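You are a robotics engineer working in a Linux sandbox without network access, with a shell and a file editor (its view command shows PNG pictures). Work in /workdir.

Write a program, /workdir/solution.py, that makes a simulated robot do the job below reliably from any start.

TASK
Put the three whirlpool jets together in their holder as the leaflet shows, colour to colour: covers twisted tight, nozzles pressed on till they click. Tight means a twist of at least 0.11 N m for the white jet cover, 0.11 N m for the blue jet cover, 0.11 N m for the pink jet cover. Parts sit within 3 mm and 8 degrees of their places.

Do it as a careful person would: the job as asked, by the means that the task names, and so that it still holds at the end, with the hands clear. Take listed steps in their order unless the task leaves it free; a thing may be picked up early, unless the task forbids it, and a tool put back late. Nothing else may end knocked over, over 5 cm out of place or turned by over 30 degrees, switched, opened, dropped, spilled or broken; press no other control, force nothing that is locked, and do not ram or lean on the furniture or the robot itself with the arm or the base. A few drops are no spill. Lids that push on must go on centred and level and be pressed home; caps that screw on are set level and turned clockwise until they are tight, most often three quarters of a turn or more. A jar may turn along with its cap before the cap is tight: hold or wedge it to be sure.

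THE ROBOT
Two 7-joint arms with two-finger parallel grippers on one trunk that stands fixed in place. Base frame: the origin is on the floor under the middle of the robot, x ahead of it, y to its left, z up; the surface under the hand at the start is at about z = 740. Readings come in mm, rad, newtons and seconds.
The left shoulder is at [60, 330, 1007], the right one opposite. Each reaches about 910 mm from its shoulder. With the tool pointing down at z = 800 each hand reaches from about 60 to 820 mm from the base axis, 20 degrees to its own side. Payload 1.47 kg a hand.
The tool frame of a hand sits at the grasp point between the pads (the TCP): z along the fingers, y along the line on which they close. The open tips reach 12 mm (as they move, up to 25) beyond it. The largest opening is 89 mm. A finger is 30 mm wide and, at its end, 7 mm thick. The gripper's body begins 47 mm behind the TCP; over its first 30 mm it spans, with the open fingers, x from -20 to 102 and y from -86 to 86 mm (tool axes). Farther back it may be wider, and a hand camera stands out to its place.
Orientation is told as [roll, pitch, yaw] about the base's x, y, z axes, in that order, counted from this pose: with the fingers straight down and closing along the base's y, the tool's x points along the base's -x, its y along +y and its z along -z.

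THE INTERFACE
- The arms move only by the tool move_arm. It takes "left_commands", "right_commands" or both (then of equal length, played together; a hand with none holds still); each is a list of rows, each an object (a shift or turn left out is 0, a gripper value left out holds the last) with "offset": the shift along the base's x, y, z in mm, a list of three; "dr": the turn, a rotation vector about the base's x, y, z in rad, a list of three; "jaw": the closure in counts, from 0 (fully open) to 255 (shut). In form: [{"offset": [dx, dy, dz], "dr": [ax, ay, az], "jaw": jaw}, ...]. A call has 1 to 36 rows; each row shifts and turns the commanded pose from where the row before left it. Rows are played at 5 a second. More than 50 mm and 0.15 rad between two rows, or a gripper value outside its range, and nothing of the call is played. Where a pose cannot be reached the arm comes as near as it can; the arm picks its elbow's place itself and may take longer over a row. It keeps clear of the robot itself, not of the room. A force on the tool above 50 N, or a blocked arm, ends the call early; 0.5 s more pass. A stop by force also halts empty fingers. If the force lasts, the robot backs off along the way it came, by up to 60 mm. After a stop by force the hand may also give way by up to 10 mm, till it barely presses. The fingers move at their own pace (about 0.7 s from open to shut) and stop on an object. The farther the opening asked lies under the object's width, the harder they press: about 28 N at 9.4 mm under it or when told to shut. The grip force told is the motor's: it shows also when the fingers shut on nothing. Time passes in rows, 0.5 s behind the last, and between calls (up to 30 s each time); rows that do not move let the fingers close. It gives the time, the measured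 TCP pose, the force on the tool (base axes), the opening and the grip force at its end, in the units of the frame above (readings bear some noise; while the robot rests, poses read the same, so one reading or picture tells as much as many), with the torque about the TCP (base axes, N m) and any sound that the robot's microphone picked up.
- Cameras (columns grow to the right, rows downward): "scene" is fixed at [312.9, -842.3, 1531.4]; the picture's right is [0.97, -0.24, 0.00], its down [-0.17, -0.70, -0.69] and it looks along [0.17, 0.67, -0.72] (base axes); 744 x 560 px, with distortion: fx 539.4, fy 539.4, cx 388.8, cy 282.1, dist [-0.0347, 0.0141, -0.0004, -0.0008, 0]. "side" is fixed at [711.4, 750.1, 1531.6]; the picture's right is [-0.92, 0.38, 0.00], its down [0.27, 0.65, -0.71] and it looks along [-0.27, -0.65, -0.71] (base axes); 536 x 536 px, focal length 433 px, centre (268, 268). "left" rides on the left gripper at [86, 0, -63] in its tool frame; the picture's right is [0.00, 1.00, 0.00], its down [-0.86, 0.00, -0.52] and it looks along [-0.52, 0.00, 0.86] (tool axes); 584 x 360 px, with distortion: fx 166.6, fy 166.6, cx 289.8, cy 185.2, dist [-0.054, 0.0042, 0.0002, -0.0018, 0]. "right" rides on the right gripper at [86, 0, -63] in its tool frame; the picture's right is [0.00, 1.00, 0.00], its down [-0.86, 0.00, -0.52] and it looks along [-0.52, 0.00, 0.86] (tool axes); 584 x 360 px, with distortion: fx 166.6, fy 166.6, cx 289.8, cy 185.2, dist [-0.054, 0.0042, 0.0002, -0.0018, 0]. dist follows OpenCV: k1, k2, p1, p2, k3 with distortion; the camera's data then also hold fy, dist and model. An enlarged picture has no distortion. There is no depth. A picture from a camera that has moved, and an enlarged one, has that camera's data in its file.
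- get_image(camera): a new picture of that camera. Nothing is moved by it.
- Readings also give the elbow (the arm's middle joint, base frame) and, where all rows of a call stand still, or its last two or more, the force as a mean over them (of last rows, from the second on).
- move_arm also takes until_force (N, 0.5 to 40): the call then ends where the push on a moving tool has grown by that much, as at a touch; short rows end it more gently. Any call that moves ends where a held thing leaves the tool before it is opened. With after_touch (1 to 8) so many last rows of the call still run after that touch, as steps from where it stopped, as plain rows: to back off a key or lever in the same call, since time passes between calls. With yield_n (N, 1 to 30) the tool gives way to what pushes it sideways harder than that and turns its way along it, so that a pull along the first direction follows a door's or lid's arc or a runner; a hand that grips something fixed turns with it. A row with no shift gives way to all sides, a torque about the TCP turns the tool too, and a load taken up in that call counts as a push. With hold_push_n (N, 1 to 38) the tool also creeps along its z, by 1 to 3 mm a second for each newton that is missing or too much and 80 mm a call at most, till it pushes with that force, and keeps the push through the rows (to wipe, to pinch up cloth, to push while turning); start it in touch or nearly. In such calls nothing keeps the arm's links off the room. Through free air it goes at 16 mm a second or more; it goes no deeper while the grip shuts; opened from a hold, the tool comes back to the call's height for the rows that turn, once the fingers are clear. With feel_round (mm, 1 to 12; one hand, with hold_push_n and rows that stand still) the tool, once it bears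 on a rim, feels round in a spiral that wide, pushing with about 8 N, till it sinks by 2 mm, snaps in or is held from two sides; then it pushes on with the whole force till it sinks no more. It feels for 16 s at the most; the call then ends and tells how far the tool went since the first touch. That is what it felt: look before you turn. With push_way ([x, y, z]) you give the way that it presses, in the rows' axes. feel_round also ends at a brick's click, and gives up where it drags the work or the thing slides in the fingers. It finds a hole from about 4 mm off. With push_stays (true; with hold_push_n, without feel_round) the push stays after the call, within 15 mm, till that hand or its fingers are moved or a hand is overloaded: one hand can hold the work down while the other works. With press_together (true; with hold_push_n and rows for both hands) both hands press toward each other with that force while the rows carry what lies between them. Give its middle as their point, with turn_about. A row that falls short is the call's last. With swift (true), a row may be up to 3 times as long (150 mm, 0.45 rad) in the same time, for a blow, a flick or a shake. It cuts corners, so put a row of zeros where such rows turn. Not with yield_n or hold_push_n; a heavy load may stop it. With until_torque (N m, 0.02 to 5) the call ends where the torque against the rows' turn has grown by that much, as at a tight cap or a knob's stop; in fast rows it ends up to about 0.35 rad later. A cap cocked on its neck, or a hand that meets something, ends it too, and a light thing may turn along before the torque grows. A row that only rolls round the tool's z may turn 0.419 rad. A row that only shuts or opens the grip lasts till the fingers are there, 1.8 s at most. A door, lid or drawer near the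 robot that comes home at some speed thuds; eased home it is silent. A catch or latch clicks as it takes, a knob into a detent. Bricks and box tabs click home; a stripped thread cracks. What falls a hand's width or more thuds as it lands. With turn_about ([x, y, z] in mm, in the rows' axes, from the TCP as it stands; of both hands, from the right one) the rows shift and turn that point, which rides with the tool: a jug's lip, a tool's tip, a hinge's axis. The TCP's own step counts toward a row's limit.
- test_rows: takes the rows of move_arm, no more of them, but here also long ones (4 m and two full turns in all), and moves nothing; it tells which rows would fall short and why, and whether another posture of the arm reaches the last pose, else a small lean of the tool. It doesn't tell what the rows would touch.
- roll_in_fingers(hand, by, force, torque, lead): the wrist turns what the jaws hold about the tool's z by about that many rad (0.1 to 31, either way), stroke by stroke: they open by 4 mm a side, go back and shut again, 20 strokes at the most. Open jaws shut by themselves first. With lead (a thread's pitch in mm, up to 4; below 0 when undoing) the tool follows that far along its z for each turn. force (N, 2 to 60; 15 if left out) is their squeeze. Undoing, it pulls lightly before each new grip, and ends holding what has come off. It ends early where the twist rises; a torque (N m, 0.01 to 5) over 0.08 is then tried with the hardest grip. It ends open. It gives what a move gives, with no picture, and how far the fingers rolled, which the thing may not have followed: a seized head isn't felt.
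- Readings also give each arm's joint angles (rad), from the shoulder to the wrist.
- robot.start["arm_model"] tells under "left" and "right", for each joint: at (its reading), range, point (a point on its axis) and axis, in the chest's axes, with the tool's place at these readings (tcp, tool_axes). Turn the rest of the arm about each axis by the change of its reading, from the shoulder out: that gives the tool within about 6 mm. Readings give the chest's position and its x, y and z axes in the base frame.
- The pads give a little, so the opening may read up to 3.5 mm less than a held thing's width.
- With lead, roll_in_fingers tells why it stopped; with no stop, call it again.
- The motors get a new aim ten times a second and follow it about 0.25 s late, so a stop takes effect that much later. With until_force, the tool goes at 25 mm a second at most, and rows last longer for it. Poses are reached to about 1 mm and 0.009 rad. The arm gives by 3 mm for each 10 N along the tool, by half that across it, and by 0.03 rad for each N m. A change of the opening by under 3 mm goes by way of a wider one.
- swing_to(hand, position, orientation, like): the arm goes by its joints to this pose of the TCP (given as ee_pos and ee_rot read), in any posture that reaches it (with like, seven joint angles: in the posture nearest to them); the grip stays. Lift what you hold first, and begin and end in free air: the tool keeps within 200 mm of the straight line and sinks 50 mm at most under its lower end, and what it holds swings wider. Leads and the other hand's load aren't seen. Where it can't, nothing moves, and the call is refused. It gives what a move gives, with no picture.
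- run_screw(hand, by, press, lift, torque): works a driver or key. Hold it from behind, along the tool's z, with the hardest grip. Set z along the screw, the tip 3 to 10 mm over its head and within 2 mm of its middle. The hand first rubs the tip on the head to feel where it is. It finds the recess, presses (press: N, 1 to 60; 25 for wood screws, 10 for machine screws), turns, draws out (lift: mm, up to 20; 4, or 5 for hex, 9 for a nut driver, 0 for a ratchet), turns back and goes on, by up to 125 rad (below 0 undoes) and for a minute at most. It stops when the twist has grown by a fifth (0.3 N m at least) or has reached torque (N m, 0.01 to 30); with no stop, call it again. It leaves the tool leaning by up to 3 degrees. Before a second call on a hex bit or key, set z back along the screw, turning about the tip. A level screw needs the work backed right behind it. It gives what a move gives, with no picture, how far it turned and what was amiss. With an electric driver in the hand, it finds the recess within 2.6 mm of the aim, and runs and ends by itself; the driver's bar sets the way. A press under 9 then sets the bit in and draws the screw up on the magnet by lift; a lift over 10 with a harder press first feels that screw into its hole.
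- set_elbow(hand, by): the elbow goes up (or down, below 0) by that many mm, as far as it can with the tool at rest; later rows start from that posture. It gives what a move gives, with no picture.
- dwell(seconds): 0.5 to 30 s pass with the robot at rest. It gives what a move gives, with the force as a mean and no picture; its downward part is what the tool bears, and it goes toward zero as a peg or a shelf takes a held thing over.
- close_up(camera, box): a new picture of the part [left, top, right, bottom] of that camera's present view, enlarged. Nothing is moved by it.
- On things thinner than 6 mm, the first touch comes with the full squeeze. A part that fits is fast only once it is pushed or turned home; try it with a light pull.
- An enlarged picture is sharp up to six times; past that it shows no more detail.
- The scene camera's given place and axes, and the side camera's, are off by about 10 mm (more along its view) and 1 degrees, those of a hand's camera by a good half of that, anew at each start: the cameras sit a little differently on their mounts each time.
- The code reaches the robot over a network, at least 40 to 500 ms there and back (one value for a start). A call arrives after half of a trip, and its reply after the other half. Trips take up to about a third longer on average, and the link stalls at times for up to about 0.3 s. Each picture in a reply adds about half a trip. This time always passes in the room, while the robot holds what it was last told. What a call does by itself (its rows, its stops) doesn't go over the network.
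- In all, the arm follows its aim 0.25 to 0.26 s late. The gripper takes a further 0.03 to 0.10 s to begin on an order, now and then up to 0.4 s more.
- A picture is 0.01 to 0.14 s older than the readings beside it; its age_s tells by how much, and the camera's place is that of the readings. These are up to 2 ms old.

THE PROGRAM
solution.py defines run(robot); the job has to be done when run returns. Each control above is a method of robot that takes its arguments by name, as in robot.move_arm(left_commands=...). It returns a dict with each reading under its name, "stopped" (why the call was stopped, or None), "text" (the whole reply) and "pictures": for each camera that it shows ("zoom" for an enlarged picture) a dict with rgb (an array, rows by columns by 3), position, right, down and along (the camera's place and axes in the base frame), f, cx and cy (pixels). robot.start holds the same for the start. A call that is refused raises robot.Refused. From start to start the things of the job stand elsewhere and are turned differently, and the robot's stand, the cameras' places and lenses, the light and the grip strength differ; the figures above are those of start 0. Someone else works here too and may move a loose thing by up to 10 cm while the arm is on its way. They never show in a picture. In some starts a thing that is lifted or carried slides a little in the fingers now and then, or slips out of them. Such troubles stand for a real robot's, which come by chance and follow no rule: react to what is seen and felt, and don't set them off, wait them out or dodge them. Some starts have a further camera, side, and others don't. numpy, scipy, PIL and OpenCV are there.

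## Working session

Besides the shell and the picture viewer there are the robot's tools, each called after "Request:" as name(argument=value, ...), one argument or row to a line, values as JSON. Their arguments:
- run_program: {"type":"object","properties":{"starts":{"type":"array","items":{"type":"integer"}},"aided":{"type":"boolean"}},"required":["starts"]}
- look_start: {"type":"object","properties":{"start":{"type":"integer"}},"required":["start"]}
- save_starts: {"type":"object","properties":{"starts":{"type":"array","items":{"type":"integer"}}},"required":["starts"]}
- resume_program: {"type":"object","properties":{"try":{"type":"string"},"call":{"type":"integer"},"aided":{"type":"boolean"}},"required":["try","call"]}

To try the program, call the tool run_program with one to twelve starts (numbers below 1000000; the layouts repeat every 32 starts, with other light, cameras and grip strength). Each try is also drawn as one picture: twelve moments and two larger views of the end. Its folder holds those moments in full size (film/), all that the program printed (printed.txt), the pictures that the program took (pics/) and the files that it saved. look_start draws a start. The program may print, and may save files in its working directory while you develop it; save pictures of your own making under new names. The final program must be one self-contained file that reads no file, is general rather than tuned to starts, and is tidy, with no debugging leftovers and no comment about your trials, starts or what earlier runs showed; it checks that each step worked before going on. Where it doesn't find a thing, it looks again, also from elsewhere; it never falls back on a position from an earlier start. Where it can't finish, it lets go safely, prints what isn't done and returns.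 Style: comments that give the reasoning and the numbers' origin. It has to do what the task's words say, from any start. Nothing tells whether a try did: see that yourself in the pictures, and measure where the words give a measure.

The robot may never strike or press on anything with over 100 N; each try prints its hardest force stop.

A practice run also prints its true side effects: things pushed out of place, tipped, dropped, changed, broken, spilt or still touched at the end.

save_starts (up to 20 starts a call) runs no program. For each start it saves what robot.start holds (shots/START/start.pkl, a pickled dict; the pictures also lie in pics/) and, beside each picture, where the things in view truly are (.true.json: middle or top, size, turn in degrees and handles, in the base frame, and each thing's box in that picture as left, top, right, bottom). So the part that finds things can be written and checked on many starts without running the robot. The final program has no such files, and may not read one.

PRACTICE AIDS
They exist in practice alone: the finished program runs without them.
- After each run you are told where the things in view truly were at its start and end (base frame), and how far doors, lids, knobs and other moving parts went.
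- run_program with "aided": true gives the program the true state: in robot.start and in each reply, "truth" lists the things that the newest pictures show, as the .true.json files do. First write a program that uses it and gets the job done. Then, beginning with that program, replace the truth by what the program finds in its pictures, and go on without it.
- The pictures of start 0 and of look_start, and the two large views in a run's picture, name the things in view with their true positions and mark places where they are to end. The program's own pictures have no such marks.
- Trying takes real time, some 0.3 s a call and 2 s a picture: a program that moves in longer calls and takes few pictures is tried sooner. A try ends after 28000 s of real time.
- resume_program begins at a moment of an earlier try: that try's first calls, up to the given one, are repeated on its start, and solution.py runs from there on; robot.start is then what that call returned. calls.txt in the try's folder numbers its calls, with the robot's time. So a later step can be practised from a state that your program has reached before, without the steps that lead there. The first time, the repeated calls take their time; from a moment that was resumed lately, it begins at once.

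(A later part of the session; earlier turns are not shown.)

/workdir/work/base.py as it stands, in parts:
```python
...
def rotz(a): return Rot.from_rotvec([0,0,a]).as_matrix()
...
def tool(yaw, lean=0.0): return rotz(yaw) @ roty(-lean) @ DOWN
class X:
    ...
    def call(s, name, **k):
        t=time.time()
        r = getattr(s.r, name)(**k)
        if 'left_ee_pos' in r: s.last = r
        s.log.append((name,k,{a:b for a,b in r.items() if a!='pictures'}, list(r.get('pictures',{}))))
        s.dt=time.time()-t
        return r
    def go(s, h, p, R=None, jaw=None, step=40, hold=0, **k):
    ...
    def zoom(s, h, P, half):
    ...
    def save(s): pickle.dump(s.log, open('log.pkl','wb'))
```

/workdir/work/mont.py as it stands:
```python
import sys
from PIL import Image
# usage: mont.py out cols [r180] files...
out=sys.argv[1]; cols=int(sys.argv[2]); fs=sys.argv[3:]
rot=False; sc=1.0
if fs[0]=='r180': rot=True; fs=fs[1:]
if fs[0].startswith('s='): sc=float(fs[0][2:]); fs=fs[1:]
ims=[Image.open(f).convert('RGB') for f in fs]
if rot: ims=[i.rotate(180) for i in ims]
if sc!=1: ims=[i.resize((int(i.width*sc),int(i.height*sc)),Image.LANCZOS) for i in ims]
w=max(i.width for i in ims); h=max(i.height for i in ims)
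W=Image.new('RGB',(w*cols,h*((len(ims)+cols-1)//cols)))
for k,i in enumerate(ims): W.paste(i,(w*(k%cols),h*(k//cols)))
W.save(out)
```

View /workdir/work/a.png

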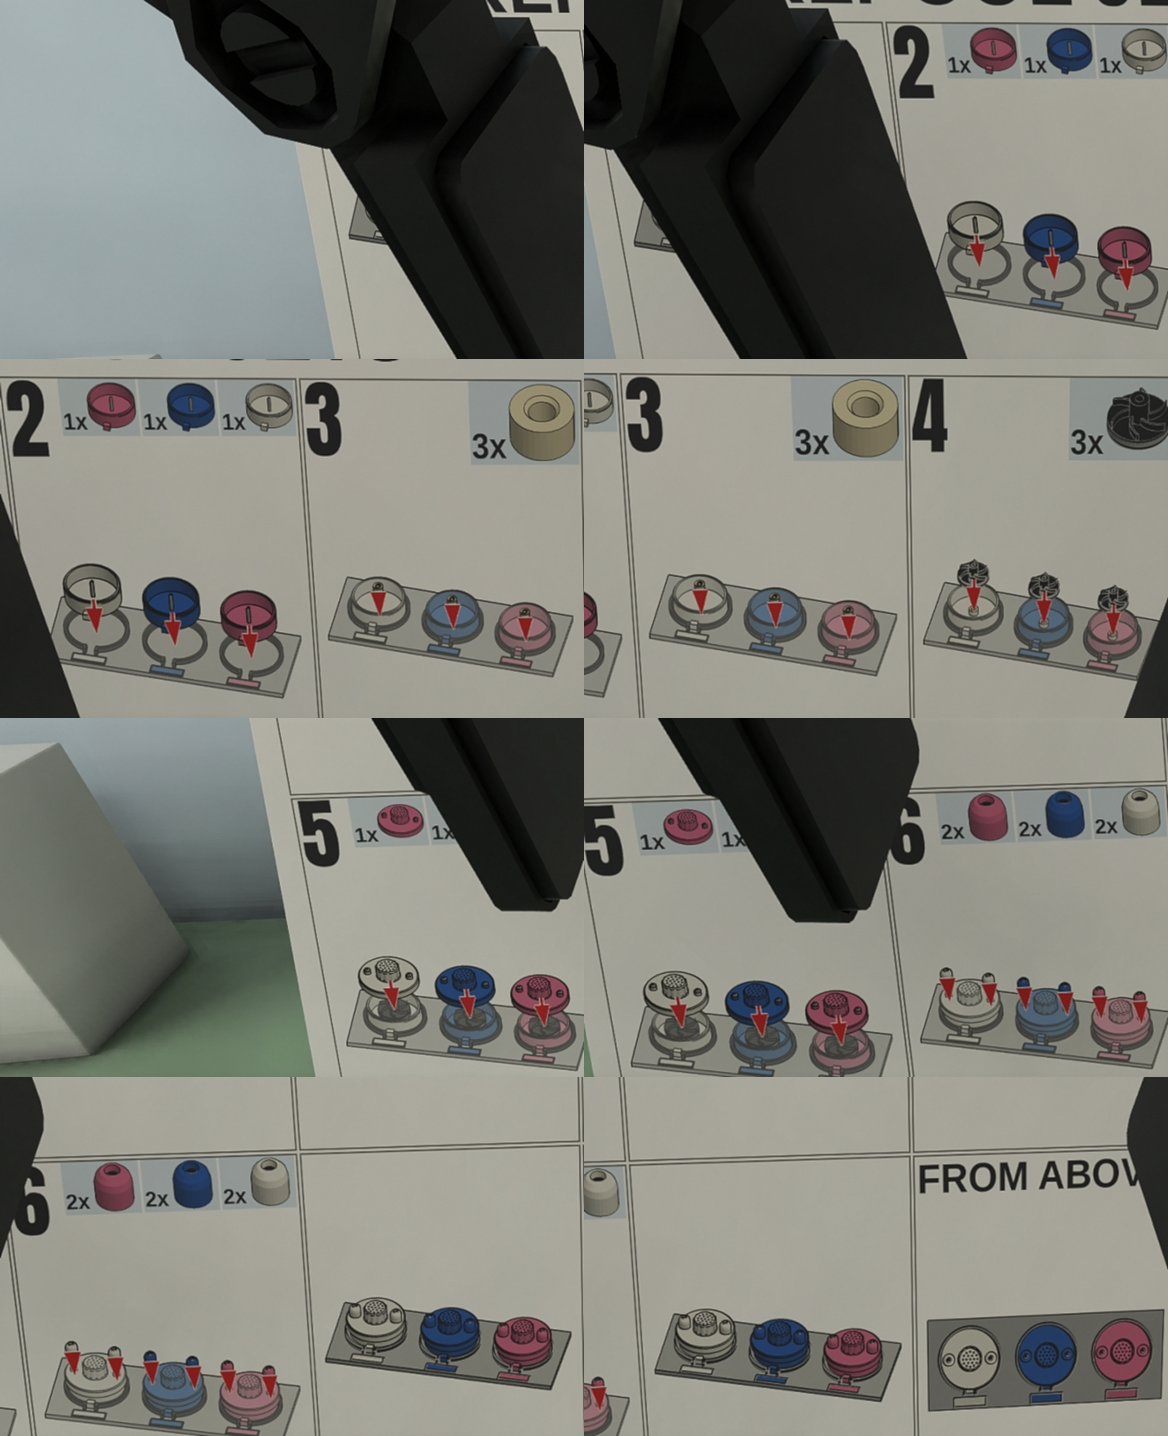

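View /workdir/work/b.png

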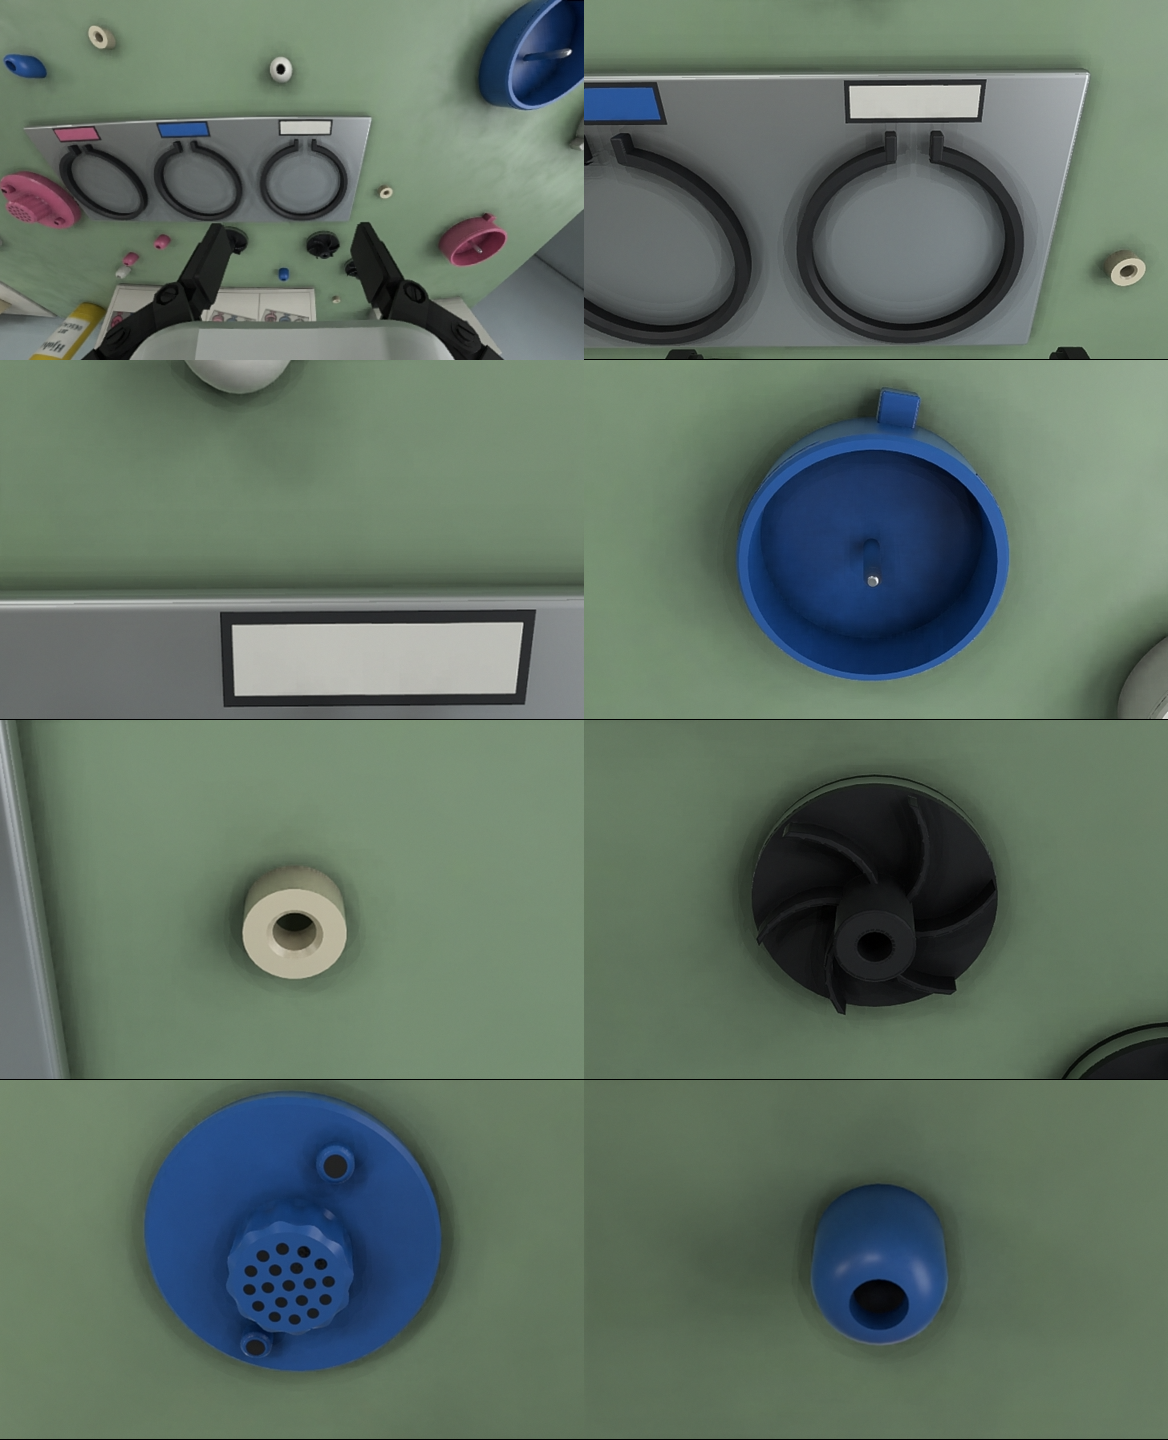

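```bash
cd /workdir; cat work/base.py > solution.py; cat >> solution.py <<'EOF'
def run(robot):
    x = X(robot)
    h='left'
    x.go('right',[430,-300,1000],tool(-0.3))
    x.go(h,[380,150,800],tool(0.1),hold=2)
    def mv(d,n=1,hold=0,**k):
        r=x.call('move_arm',left_commands=[dict(offset=list(np.array(d)/n))]*n+[dict(offset=[0,0,0])]*hold,**k)
        print('mv',d,hold,r['left_ee_pos'],r['left_ee_rot'],r['left_contact_force'],r.get('left_mean force'),r['stopped'],r['clock'],'%.2f'%x.dt)
        return r
    mv([0,0,0]);mv([0,0,0],hold=5)
    for d in ([0.3,0,0],[0.3,0,0],[0.3,0,0],[-0.3,0,0],[-0.3,0,0],[-0.3,0,0],[0,0.5,0],[0,0.5,0],[0,-0.5,0],[0,-0.5,0],[0,0,-10],[0,0,-10],[0,0,20],[20,0,0],[-20,0,0],[0,20,0],[0,-20,0]):
        mv(d,hold=1)
    mv([0,0,0],hold=5)
    for jaw in (0,40,80,120,160,190,220,255):
        r=x.call('move_arm',left_commands=[dict(jaw=jaw)])
        print('jaw',jaw,r['left_finger_gap'],r['left_grasp_force'],r['clock'])
        x.go(h,[380,150,775],tool(0.1))
        r=mv([0,0,-30],n=30,until_force=3)
        if jaw==0: print(r['text'])
        mv([0,0,0],hold=3)
        if jaw in (0,120,190,255):
            x.call('close_up',camera=h,box=[190,190,390,313])
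        x.go(h,[380,150,780],tool(0.1))
    x.go(h,[380,150,880],tool(0.1),jaw=0)
    L=np.array([478,60,746.])
    for yaw,d,hz,lean in ((0,60,100,0),(0.8,40,80,0),(1.6,0,100,0),(2.4,60,100,0),(3.1,0,70,0),(1.6,-30,160,0),(0.3,0,100,0.5),(0.3,-40,60,0),(0.3,120,150,0)):
        R=tool(yaw,lean)
        x.go(h,L+rotz(yaw)@[d-60*lean,0,hz],R,hold=3)
        x.zoom(h,L,22)
        x.zoom(h,[535,60,750],70)
    x.go(h,[380,284,830],tool(0.2,0.6),hold=3); x.zoom(h,[410,284,760],55)
    x.go(h,[410,284,830],tool(0.2,0.0),hold=3); x.zoom(h,[410,284,760],55)
    x.go(h,[490,284,830],tool(0.2,0.0),hold=3); x.zoom(h,[410,284,760],55); x.zoom(h,[410,284,765],15)
    x.go(h,[410,220,830],tool(1.57,0.4),hold=3); x.zoom(h,[410,284,760],55)
    x.go(h,[590,110,820],tool(0.0,0.5),hold=3); x.zoom(h,[663,110,752],30)
    x.go(h,[650,110,810],tool(0.0,0.0),hold=3); x.zoom(h,[663,110,752],30)
    x.go(h,[720,110,810],tool(0.0,0.0),hold=3); x.zoom(h,[663,110,752],30)
    x.go(h,[450,250,950],tool(0.1))
    h='right'
    x.go(h,[370,-478,810],tool(-0.6,0.5),hold=3); x.zoom(h,[420,-478,756],55)
    x.go(h,[420,-478,820],tool(-0.6,0.0),hold=3); x.zoom(h,[420,-478,756],55)
    x.go(h,[490,-520,830],tool(-0.6,0.0),hold=3); x.zoom(h,[420,-478,756],55)
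    x.go(h,[420,-478,820],tool(-2.2,0.0),hold=3); x.zoom(h,[420,-478,756],55)
    x.go(h,[420,-478,820],tool(-3.6,0.0),hold=3); x.zoom(h,[420,-478,756],55)
    x.go(h,[420,-400,860],tool(-1.8,0.0),hold=3); x.zoom(h,[420,-478,756],55)
    x.go(h,[360,-189,790],tool(0,0.5),hold=3); x.zoom(h,[418,-189,750],20)
    x.go(h,[418,-189,790],tool(0,0.0),hold=3); x.zoom(h,[418,-189,750],20)
    x.go(h,[403,-103,790],tool(0,0.0),hold=3); x.zoom(h,[403,-103,744],20)
    x.save()
EOF
```

```text
(no output)
```

Request:
run_program(
  starts=[0],
)

```text
start 0: the program ran to its end; ended at 191 s after 128 calls; force stops 0; side effects: none; picture: runs/005_start0/film.png
truly, at the start (base frame, mm): white jet housing middle [459.0, 445.0, 756.0], turned 57.0 degrees; ceramic bush middle [564.0, 181.0, 744.0], turned -5.0 degrees; impeller middle [725.0, 182.0, 752.0], turned -102.0 degrees; blue jet housing middle [410.0, 284.0, 756.0], turned -88.0 degrees; ceramic bush middle [846.0, 159.0, 744.0], turned -105.0 degrees; impeller middle [663.0, 110.0, 752.0], turned 0.0 degrees; pink jet housing middle [654.0, 354.0, 756.0], turned -103.0 degrees; ceramic bush middle [403.0, -103.0, 744.0], turned 85.0 degrees; impeller middle [653.0, -34.0, 752.0], turned -134.0 degrees; white jet cover middle [647.0, -533.0, 756.0], turned -125.0 degrees; white nozzle middle [743.0, -265.0, 749.0], turned -133.0 degrees; white nozzle middle [434.0, 52.0, 749.0], turned 46.0 degrees; blue jet cover middle [420.0, -478.0, 756.0], turned 122.0 degrees; blue nozzle middle [418.0, -189.0, 749.0], turned 35.0 degrees; blue nozzle middle [739.0, 46.0, 749.0], turned -12.0 degrees; pink jet cover middle [578.0, -304.0, 756.0], turned 33.0 degrees
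truly, at the end (base frame, mm): white jet housing middle [459.0, 445.0, 756.0], turned 57.0 degrees; ceramic bush middle [564.0, 181.0, 744.0], turned -5.0 degrees; impeller middle [725.0, 182.0, 752.0], turned -102.0 degrees; blue jet housing middle [410.0, 284.0, 756.0], turned -88.0 degrees; ceramic bush middle [846.0, 159.0, 744.0], turned -105.0 degrees; impeller middle [663.0, 110.0, 752.0], turned 0.0 degrees; pink jet housing middle [654.0, 354.0, 756.0], turned -103.0 degrees; ceramic bush middle [403.0, -103.0, 744.0], turned 85.0 degrees; impeller middle [653.0, -34.0, 752.0], turned -134.0 degrees; white jet cover middle [647.0, -533.0, 756.0], turned -125.0 degrees; white nozzle middle [743.0, -265.0, 749.0], turned -133.0 degrees; white nozzle middle [434.0, 52.0, 749.0], turned 46.0 degrees; blue jet cover middle [420.0, -478.0, 756.0], turned 122.0 degrees; blue nozzle middle [418.0, -189.0, 749.0], turned 35.0 degrees; blue nozzle middle [739.0, 46.0, 749.0], turned -12.0 degrees; pink jet cover middle [578.0, -304.0, 756.0], turned 33.0 degrees
and cy of its own 1.7s
go left [650. 110. 810.] -> [650.4, 110.1, 810.5] [0.002, 0.0, -0.005] F [0.0, 1.1, 0.1] gap 88.8 0.2 stop None clk 153.8 [] 2.3s
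zoom [237, 176, 342, 241] 5.46 times; it has an f, cx and cy of its own 1.4s
go left [720. 110. 810.] -> [719.9, 109.9, 808.8] [-0.004, 0.002, 0.0] F [-0.5, -1.0, -0.1] gap 88.8 0.0 stop None clk 156.1 [] 2.1s
zoom [222, 91, 359, 176] 4.09 times; it has an f, cx and cy of its own 1.3s
go left [450. 250. 950.] -> [450.0, 250.1, 950.6] [0.0, 0.003, 0.101] F [0.4, -0.5, -0.5] gap 88.8 0.0 stop None clk 159.9 [] 3.4s
go right [ 370. -478.  810.] -> [370.1, -478.7, 810.8] [0.004, -0.503, -0.599] F [0.3, -0.8, 0.5] gap 89.0 0.2 stop None clk 162.7 [] 3.6s
zoom [227, 143, 411, 257] 3.03 times; it has an f, cx and cy of its own 1.8s
go right [ 420. -478.  820.] -> [419.8, -477.5, 819.6] [-0.005, 0.003, -0.6] F [-0.5, -0.3, -0.2] gap 89.0 0.0 stop None clk 165.3 [] 1.9s
zoom [193, 135, 387, 255] 2.91 times; it has an f, cx and cy of its own 1.4s
go right [ 490. -520.  830.] -> [489.4, -520.0, 830.3] [-0.002, -0.002, -0.6] F [0.1, 0.3, 0.0] gap 89.0 0.0 stop None clk 167.7 [] 1.9s
zoom [160, 18, 408, 171] 2.12 times; it has an f, cx and cy of its own 1.4s
go right [ 420. -478.  820.] -> [420.1, -477.1, 818.9] [0.003, -0.003, -2.199] F [-1.2, 0.4, -0.6] gap 89.0 0.0 stop None clk 172.0 [] 3.8s
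zoom [193, 135, 387, 255] 2.91 times; it has an f, cx and cy of its own 1.6s
go right [ 420. -478.  820.] -> [420.1, -478.5, 820.7] [0.0, 0.0, 2.683] F [-0.3, -1.0, 0.4] gap 89.0 0.0 stop None clk 176.1 [] 3.5s
zoom [193, 134, 386, 253] 2.94 times; it has an f, cx and cy of its own 1.3s
go right [ 420. -400.  860.] -> [420.3, -400.5, 859.0] [-0.006, 0.0, -1.807] F [0.3, 0.8, -0.2] gap 89.0 0.1 stop None clk 180.5 [] 3.2s
zoom [238, 183, 369, 265] 4.27 times; it has an f, cx and cy of its own 1.3s
go right [ 360. -189.  790.] -> [360.1, -189.7, 789.4] [-0.004, -0.497, 0.005] F [0.0, 0.0, 0.9] gap 89.0 0.1 stop None clk 185.1 [] 3.6s
zoom [242, 191, 339, 251] 5.89 times; it has an f, cx and cy of its own 1.7s
go right [ 418. -189.  790.] -> [417.7, -188.2, 790.5] [0.005, 0.0, 0.002] F [-0.2, 0.8, -0.5] gap 89.0 0.1 stop None clk 187.8 [] 2.0s
zoom [240, 181, 337, 241] 5.92 times; it has an f, cx and cy of its own 1.2s
go right [ 403. -103.  790.] -> [402.8, -103.1, 789.6] [0.004, 0.002, 0.002] F [0.1, -0.2, -0.3] gap 89.0 0.2 stop None clk 190.2 [] 1.8s
zoom [241, 177, 338, 237] 5.93 times; it has an f, cx and cy of its own 1.2s
```

```bash
cd /workdir; d=$(ls -d runs/* | tail -1); echo $d; ls $d/pics/*.png | xargs -n1 basename | tr '\n' ' '; cat $d/printed.txt | cut -c1-200 | head -95
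```

```text
runs/005_start0
000_left.png 000_right.png 000_scene.png 000_side.png 033_zoom.png 053_zoom.png 067_zoom.png 081_zoom.png 086_zoom.png 087_zoom.png 089_zoom.png 090_zoom.png 093_zoom.png 094_zoom.png 096_zoom.png 097_zoom.png 100_zoom.png 101_zoom.png 103_zoom.png 104_zoom.png 107_zoom.png 108_zoom.png 110_zoom.png 111_zoom.png 113_zoom.png 114_zoom.png 117_zoom.png 119_zoom.png 122_zoom.png 123_zoom.png 125_zoom.png 128_zoom.png 130_zoom.png 132_zoom.png 136_zoom.png 138_zoom.png 140_zoom.png 143_zoom.png 145_zoom.png 147_zoom.png 150_zoom.png 152_zoom.png 154_zoom.png go right [ 430. -300. 1000.] -> [429.1, -299.8, 999.8] [-0.002, 0.004, -0.298] F [-0.3, 0.5, -0.8] gap 89.0 0.2 stop None clk 1.8 [] 1.9s
go left [380. 150. 800.] -> [380.3, 150.3, 800.1] [0.004, -0.002, 0.098] F [-0.3, 0.2, 0.1] gap 88.9 0.2 stop None clk 4.4 [] 2.7s
mv [0, 0, 0] 0 [380.3, 150.2, 800.2] [0.004, -0.002, 0.098] [0.2, 0.2, 0.1] [0.04, 0.19, 0.16] None 5.5 1.09
mv [0, 0, 0] 5 [380.3, 150.2, 800.1] [0.004, -0.002, 0.098] [0.2, -0.5, 0.0] [-0.13, 0.1, -0.02] None 7.5 2.68
mv [0.3, 0, 0] 1 [380.3, 150.2, 800.1] [0.004, -0.002, 0.098] [0.4, -0.1, 0.2] None None 8.7 1.14
mv [0.3, 0, 0] 1 [380.3, 150.2, 800.1] [0.004, -0.002, 0.098] [0.1, -0.1, -0.4] None None 9.9 1.17
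mv [0.3, 0, 0] 1 [381.5, 150.0, 800.1] [0.004, -0.002, 0.098] [0.1, 0.1, 0.6] None None 11.1 1.16
mv [-0.3, 0, 0] 1 [381.5, 150.0, 800.1] [0.004, -0.002, 0.098] [0.5, 0.4, 0.3] None None 12.3 2.00
mv [-0.3, 0, 0] 1 [380.1, 149.1, 800.1] [0.004, -0.002, 0.096] [-0.3, -0.4, 0.0] None None 13.5 1.30
mv [-0.3, 0, 0] 1 [380.2, 149.3, 800.0] [0.004, -0.002, 0.098] [-0.3, 0.3, -0.7] None None 14.6 1.30
mv [0, 0.5, 0] 1 [380.6, 150.4, 800.1] [0.004, -0.002, 0.098] [0.6, 0.7, 0.1] None None 15.8 1.33
mv [0, 0.5, 0] 1 [380.5, 150.3, 800.2] [0.004, -0.002, 0.098] [-0.3, -0.3, 0.1] None None 17.0 1.29
mv [0, -0.5, 0] 1 [380.5, 150.3, 800.2] [0.004, -0.002, 0.098] [-0.8, 0.1, 0.0] None None 18.2 2.06
mv [0, -0.5, 0] 1 [380.2, 149.1, 800.2] [0.004, -0.002, 0.096] [-0.3, -0.3, -0.8] None None 19.4 1.31
mv [0, 0, -10] 1 [380.1, 150.3, 790.6] [0.004, -0.002, 0.098] [0.3, 0.0, -0.1] None None 20.6 1.43
mv [0, 0, -10] 1 [379.1, 150.4, 780.5] [0.004, -0.002, 0.098] [0.6, -0.8, -0.3] None None 21.8 1.38
mv [0, 0, 20] 1 [379.9, 150.1, 800.6] [0.002, -0.002, 0.098] [0.0, -0.3, 0.5] None None 23.0 1.30
mv [20, 0, 0] 1 [399.5, 149.8, 799.9] [0.004, -0.002, 0.098] [-0.2, -1.0, -0.4] None None 24.3 2.25
mv [-20, 0, 0] 1 [379.4, 149.9, 800.0] [0.002, -0.002, 0.096] [-0.5, 0.3, -0.8] None None 25.5 1.46
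mv [0, 20, 0] 1 [379.8, 169.7, 800.1] [0.002, -0.002, 0.098] [0.1, 0.4, 0.1] None None 26.7 1.32
mv [0, -20, 0] 1 [380.0, 149.0, 799.3] [0.002, -0.002, 0.098] [0.2, 0.7, 0.2] None None 27.9 1.31
mv [0, 0, 0] 5 [380.1, 149.3, 799.4] [0.002, -0.002, 0.1] [-0.1, 0.8, -0.2] [-0.15, 0.01, 0.15] None 29.9 1.90
jaw 0 88.9 0.1 30.9
go left [380. 150. 775.] -> [379.8, 151.0, 776.2] [0.004, 0.0, 0.1] F [0.6, 0.2, -0.7] gap 88.9 0.1 stop None clk 31.8 [] 1.2s
mv [0, 0, -30] 0 [380.1, 150.5, 752.3] [0.002, -0.002, 0.1] [-0.2, 1.3, 0.2] None stopped in row 27 (left hand): the force on the tool changed by as much as was asked; the commanded pose now lies on t
clock: 37.9
left_ee_pos: [380.1, 150.5, 752.3]
left_ee_rot: [0.002, -0.002, 0.1]
left_contact_force: [-0.2, 1.3, 0.2]
left_moment: [-0.02, -0.03, -0.01]
left_finger_gap: 88.9
left_grasp_force: 0.4
left_joint angles: [0.684, 0.145, -0.161, 2.625, 0.059, 0.375, -2.573]
left_elbow: [138.1, 277.0, 1288.0]
right_ee_pos: [429.3, -299.3, 1000.0]
right_ee_rot: [-0.001, 0.004, -0.297]
right_contact_force: [-0.5, -0.1, -0.4]
right_moment: [0.03, 0.0, -0.01]
right_finger_gap: 89.0
right_grasp_force: 0.1
right_joint angles: [1.201, -0.635, -0.904, 2.269, -0.499, 1.335, -2.313]
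right_elbow: [45.9, -482.0, 1262.7]
left joints allow a turn about the tool's z of: [0.524, -6.283]
chest position: [-0.0, -0.0, 1007.1]
chest axes: [[1.0, 0.0, 0.0], [0.0, 1.0, 0.0], [0.0, 0.0, 1.0]]
stopped in row 27 (left hand): the force on the tool changed by as much as was asked; the commanded pose now lies on the row's line, as far along as the tool got
mv [0, 0, 0] 3 [380.1, 150.5, 752.3] [0.002, -0.002, 0.1] [-1.1, 0.4, 0.2] [0.16, 0.12, 0.49] None 39.5 2.56
go left [380. 150. 780.] -> [378.6, 149.9, 779.4] [-0.007, 0.0, 0.099] F [-0.6, 0.1, 0.6] gap 88.9 0.0 stop None clk 40.9 [] 1.3s
jaw 40 74.8 0.1 42.2
go left [380. 150. 775.] -> [381.1, 150.3, 775.1] [0.002, -0.002, 0.099] F [-0.7, 0.3, 0.7] gap 74.8 0.1 stop None clk 43.2 [] 1.2s
mv [0, 0, -30] 0 [380.8, 150.8, 757.2] [0.0, -0.002, 0.099] [0.1, -0.2, 0.7] None stopped in row 20 (left hand): the force on the tool changed by as much as was asked; the commanded pose now lies on t
mv [0, 0, 0] 3 [380.8, 150.7, 757.2] [0.002, -0.002, 0.099] [0.0, 1.2, 0.0] [-0.25, 0.19, 0.19] None 49.6 1.69
go left [380. 150. 780.] -> [380.1, 150.0, 780.4] [0.0, 0.002, 0.098] F [0.6, 0.2, -0.1] gap 74.8 0.1 stop None clk 50.6 [] 2.0s
jaw 80 60.5 0.0 51.8
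go left [380. 150. 775.] -> [380.1, 150.0, 774.7] [0.002, 0.003, 0.099] F [-0.1, 0.2, -0.1] gap 60.5 0.1 stop None clk 52.8 [] 1.2s
mv [0, 0, -30] 0 [380.4, 149.9, 761.0] [0.0, 0.003, 0.099] [-0.5, -0.3, -0.9] None stopped in row 16 (left hand): the force on the tool changed by as much as was asked; the commanded pose now lies on 
mv [0, 0, 0] 3 [380.4, 149.9, 761.0] [0.002, 0.003, 0.099] [0.2, 0.0, 0.1] [-0.05, -0.2, -0.16] None 58.3 2.42
go left [380. 150. 780.] -> [379.3, 150.2, 779.6] [-0.002, -0.005, 0.108] F [-0.1, -0.7, 0.4] gap 60.5 0.2 stop None clk 59.3 [] 1.2s
jaw 120 47.0 0.0 60.5
go left [380. 150. 775.] -> [379.7, 150.2, 775.6] [0.002, 0.004, 0.099] F [-0.5, 0.1, -0.7] gap 47.0 0.0 stop None clk 61.5 [] 1.2s
mv [0, 0, -30] 0 [379.9, 149.4, 763.4] [0.0, 0.004, 0.099] [-0.4, -0.4, -0.1] None stopped in row 14 (left hand): the force on the tool changed by as much as was asked; the commanded pose now lies on 
mv [0, 0, 0] 3 [379.9, 149.4, 763.4] [0.0, 0.004, 0.099] [0.7, -0.3, 0.3] [-0.25, -0.29, 0.13] None 66.8 2.66
go left [380. 150. 780.] -> [380.0, 150.5, 780.3] [-0.002, 0.0, 0.099] F [-0.5, 0.4, 0.3] gap 47.0 0.0 stop None clk 68.3 [] 1.3s
jaw 160 32.7 0.2 69.5
go left [380. 150. 775.] -> [380.2, 150.5, 774.5] [0.0, 0.002, 0.099] F [0.1, 0.2, 0.0] gap 32.7 0.0 stop None clk 70.4 [] 1.1s
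mv [0, 0, -30] 0 [380.4, 150.3, 764.7] [0.0, 0.0, 0.099] [0.4, -0.7, 0.7] None stopped in row 11 (left hand): the force on the tool changed by as much as was asked; the commanded pose now lies on the 
mv [0, 0, 0] 3 [380.4, 150.3, 764.7] [0.0, 0.0, 0.099] [0.1, -0.5, 2.0] [0.05, -0.21, 1.43] None 75.1 1.74
go left [380. 150. 780.] -> [379.2, 150.0, 780.0] [-0.002, 0.0, 0.099] F [0.3, 0.3, 0.7] gap 32.7 0.0 stop None clk 76.1 [] 1.3s
jaw 190 23.2 0.1 77.3
go left [380. 150. 775.] -> [379.5, 150.2, 774.6] [0.0, 0.002, 0.099] F [-0.4, -0.6, -0.8] gap 23.2 0.0 stop None clk 78.3 [] 1.2s
mv [0, 0, -30] 0 [379.7, 150.3, 765.2] [-0.002, 0.0, 0.099] [-0.1, -0.1, -0.6] None stopped in row 12 (left hand): the force on the tool changed by as much as was asked; the commanded pose now lies on
mv [0, 0, 0] 3 [379.7, 150.3, 765.2] [-0.002, 0.0, 0.099] [0.0, -0.5, -0.5] [0.13, 0.02, 0.38] None 83.0 2.58
go left [380. 150. 780.] -> [380.6, 149.8, 780.5] [0.003, -0.005, 0.101] F [0.6, 0.9, 0.4] gap 23.2 0.1 stop None clk 84.5 [] 1.4s
jaw 220 11.9 0.1 85.7
go left [380. 150. 775.] -> [379.6, 149.8, 774.9] [0.0, 0.007, 0.099] F [0.7, 0.2, 0.3] gap 11.9 0.1 stop None clk 86.7 [] 1.2s
mv [0, 0, -30] 0 [380.2, 149.7, 765.3] [0.0, 0.007, 0.101] [0.2, -0.6, 0.3] None stopped in row 13 (left hand): the force on the tool changed by as much as was asked; the commanded pose now lies on th
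mv [0, 0, 0] 3 [380.3, 149.7, 765.3] [0.0, 0.007, 0.101] [0.2, 0.6, -0.1] [0.17, -0.2, 0.12] None 91.6 1.69
go left [380. 150. 780.] -> [378.8, 150.4, 780.3] [-0.004, -0.001, 0.101] F [-0.3, 0.1, 0.5] gap 11.9 0.0 stop None clk 92.6 [] 1.3s
jaw 255 0.2 22.4 93.7
go left [380. 150. 775.] -> [380.4, 149.5, 774.3] [0.005, -0.005, 0.1] F [-0.7, -0.6, 0.4] gap 0.2 22.4 stop None clk 94.7 [] 1.4s
mv [0, 0, -30] 0 [380.4, 149.9, 764.4] [0.005, -0.003, 0.1] [0.3, 0.0, 0.2] None stopped in row 12 (left hand): the force on the tool changed by as much as was asked; the commanded pose now lies on th
mv [0, 0, 0] 3 [380.4, 149.9, 764.4] [0.005, -0.003, 0.101] [0.6, -0.1, 0.5] [-0.07, -0.13, 0.27] None 99.6 2.91
go left [380. 150. 780.] -> [379.8, 150.1, 780.1] [-0.004, -0.002, 0.099] F [-0.6, 0.5, -0.1] gap 0.2 22.6 stop None clk 101.0 [] 1.6s
go left [380. 150. 880.] -> [380.2, 150.7, 879.8] [-0.002, 0.005, 0.098] F [0.0, -0.1, -0.3] gap 88.8 0.1 stop None clk 102.4 [] 1.7s
go left [538.  60. 846.] -> [538.1, 59.6, 844.4] [0.007, -0.002, 0.005] F [0.2, -0.2, 0.2] gap 88.8 0.1 stop None clk 104.8 [] 2.5s
zoom [241, 88, 338, 148] 5.76 times; it has an f, cx and cy of its own 1.8s
zoom [183, 110, 396, 241] 2.65 times; it has an f, cx and cy of its own 1.6s
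go left [505.9  88.7 826. ] -> [506.0, 88.6, 826.7] [0.0, -0.001, 0.796] F [0.1, 0.5, 0.6] gap 88.8 0.0 stop None clk 108.4 [] 3.0s
zoom [241, 116, 338, 176] 5.88 times; it has an f, cx and cy of its own 1.4s
zoom [133, 115, 364, 258] 2.38 times; it has an f, cx and cy of its own 1.6s
go left [478.  60. 846.] -> [477.5, 59.6, 846.3] [-0.004, 0.002, 1.6] F [0.1, 0.3, 0.0] gap 88.8 0.1 stop None clk 111.9 [] 2.8s
zoom [241, 146, 338, 206] 5.95 times; it has an f, cx and cy of its own 1.9s
zoom [133, 112, 342, 241] 2.64 times; it has an f, cx and cy of its own 1.5s
go left [433.8 100.5 846. ] -> [434.4, 100.3, 846.7] [0.002, 0.0, 2.402] F [-0.7, -0.1, 0.5] gap 88.8 0.1 stop None clk 115.3 [] 2.9s
zoom [241, 89, 339, 149] 5.76 times; it has an f, cx and cy of its own 1.5s
```

```bash
cd /workdir; p=runs/005_start0/pics; python3 work/mont.py work/a.png 3 $p/{033,053,081,086,089,093,096,100,103,107,110,113}_zoom.png;  python3 work/mont.py work/b.png 3 $p/{117,119,122,123,125,128,130,132,136,138,140,147,150,152,154}_zoom.png
```

```text
(no output)
```

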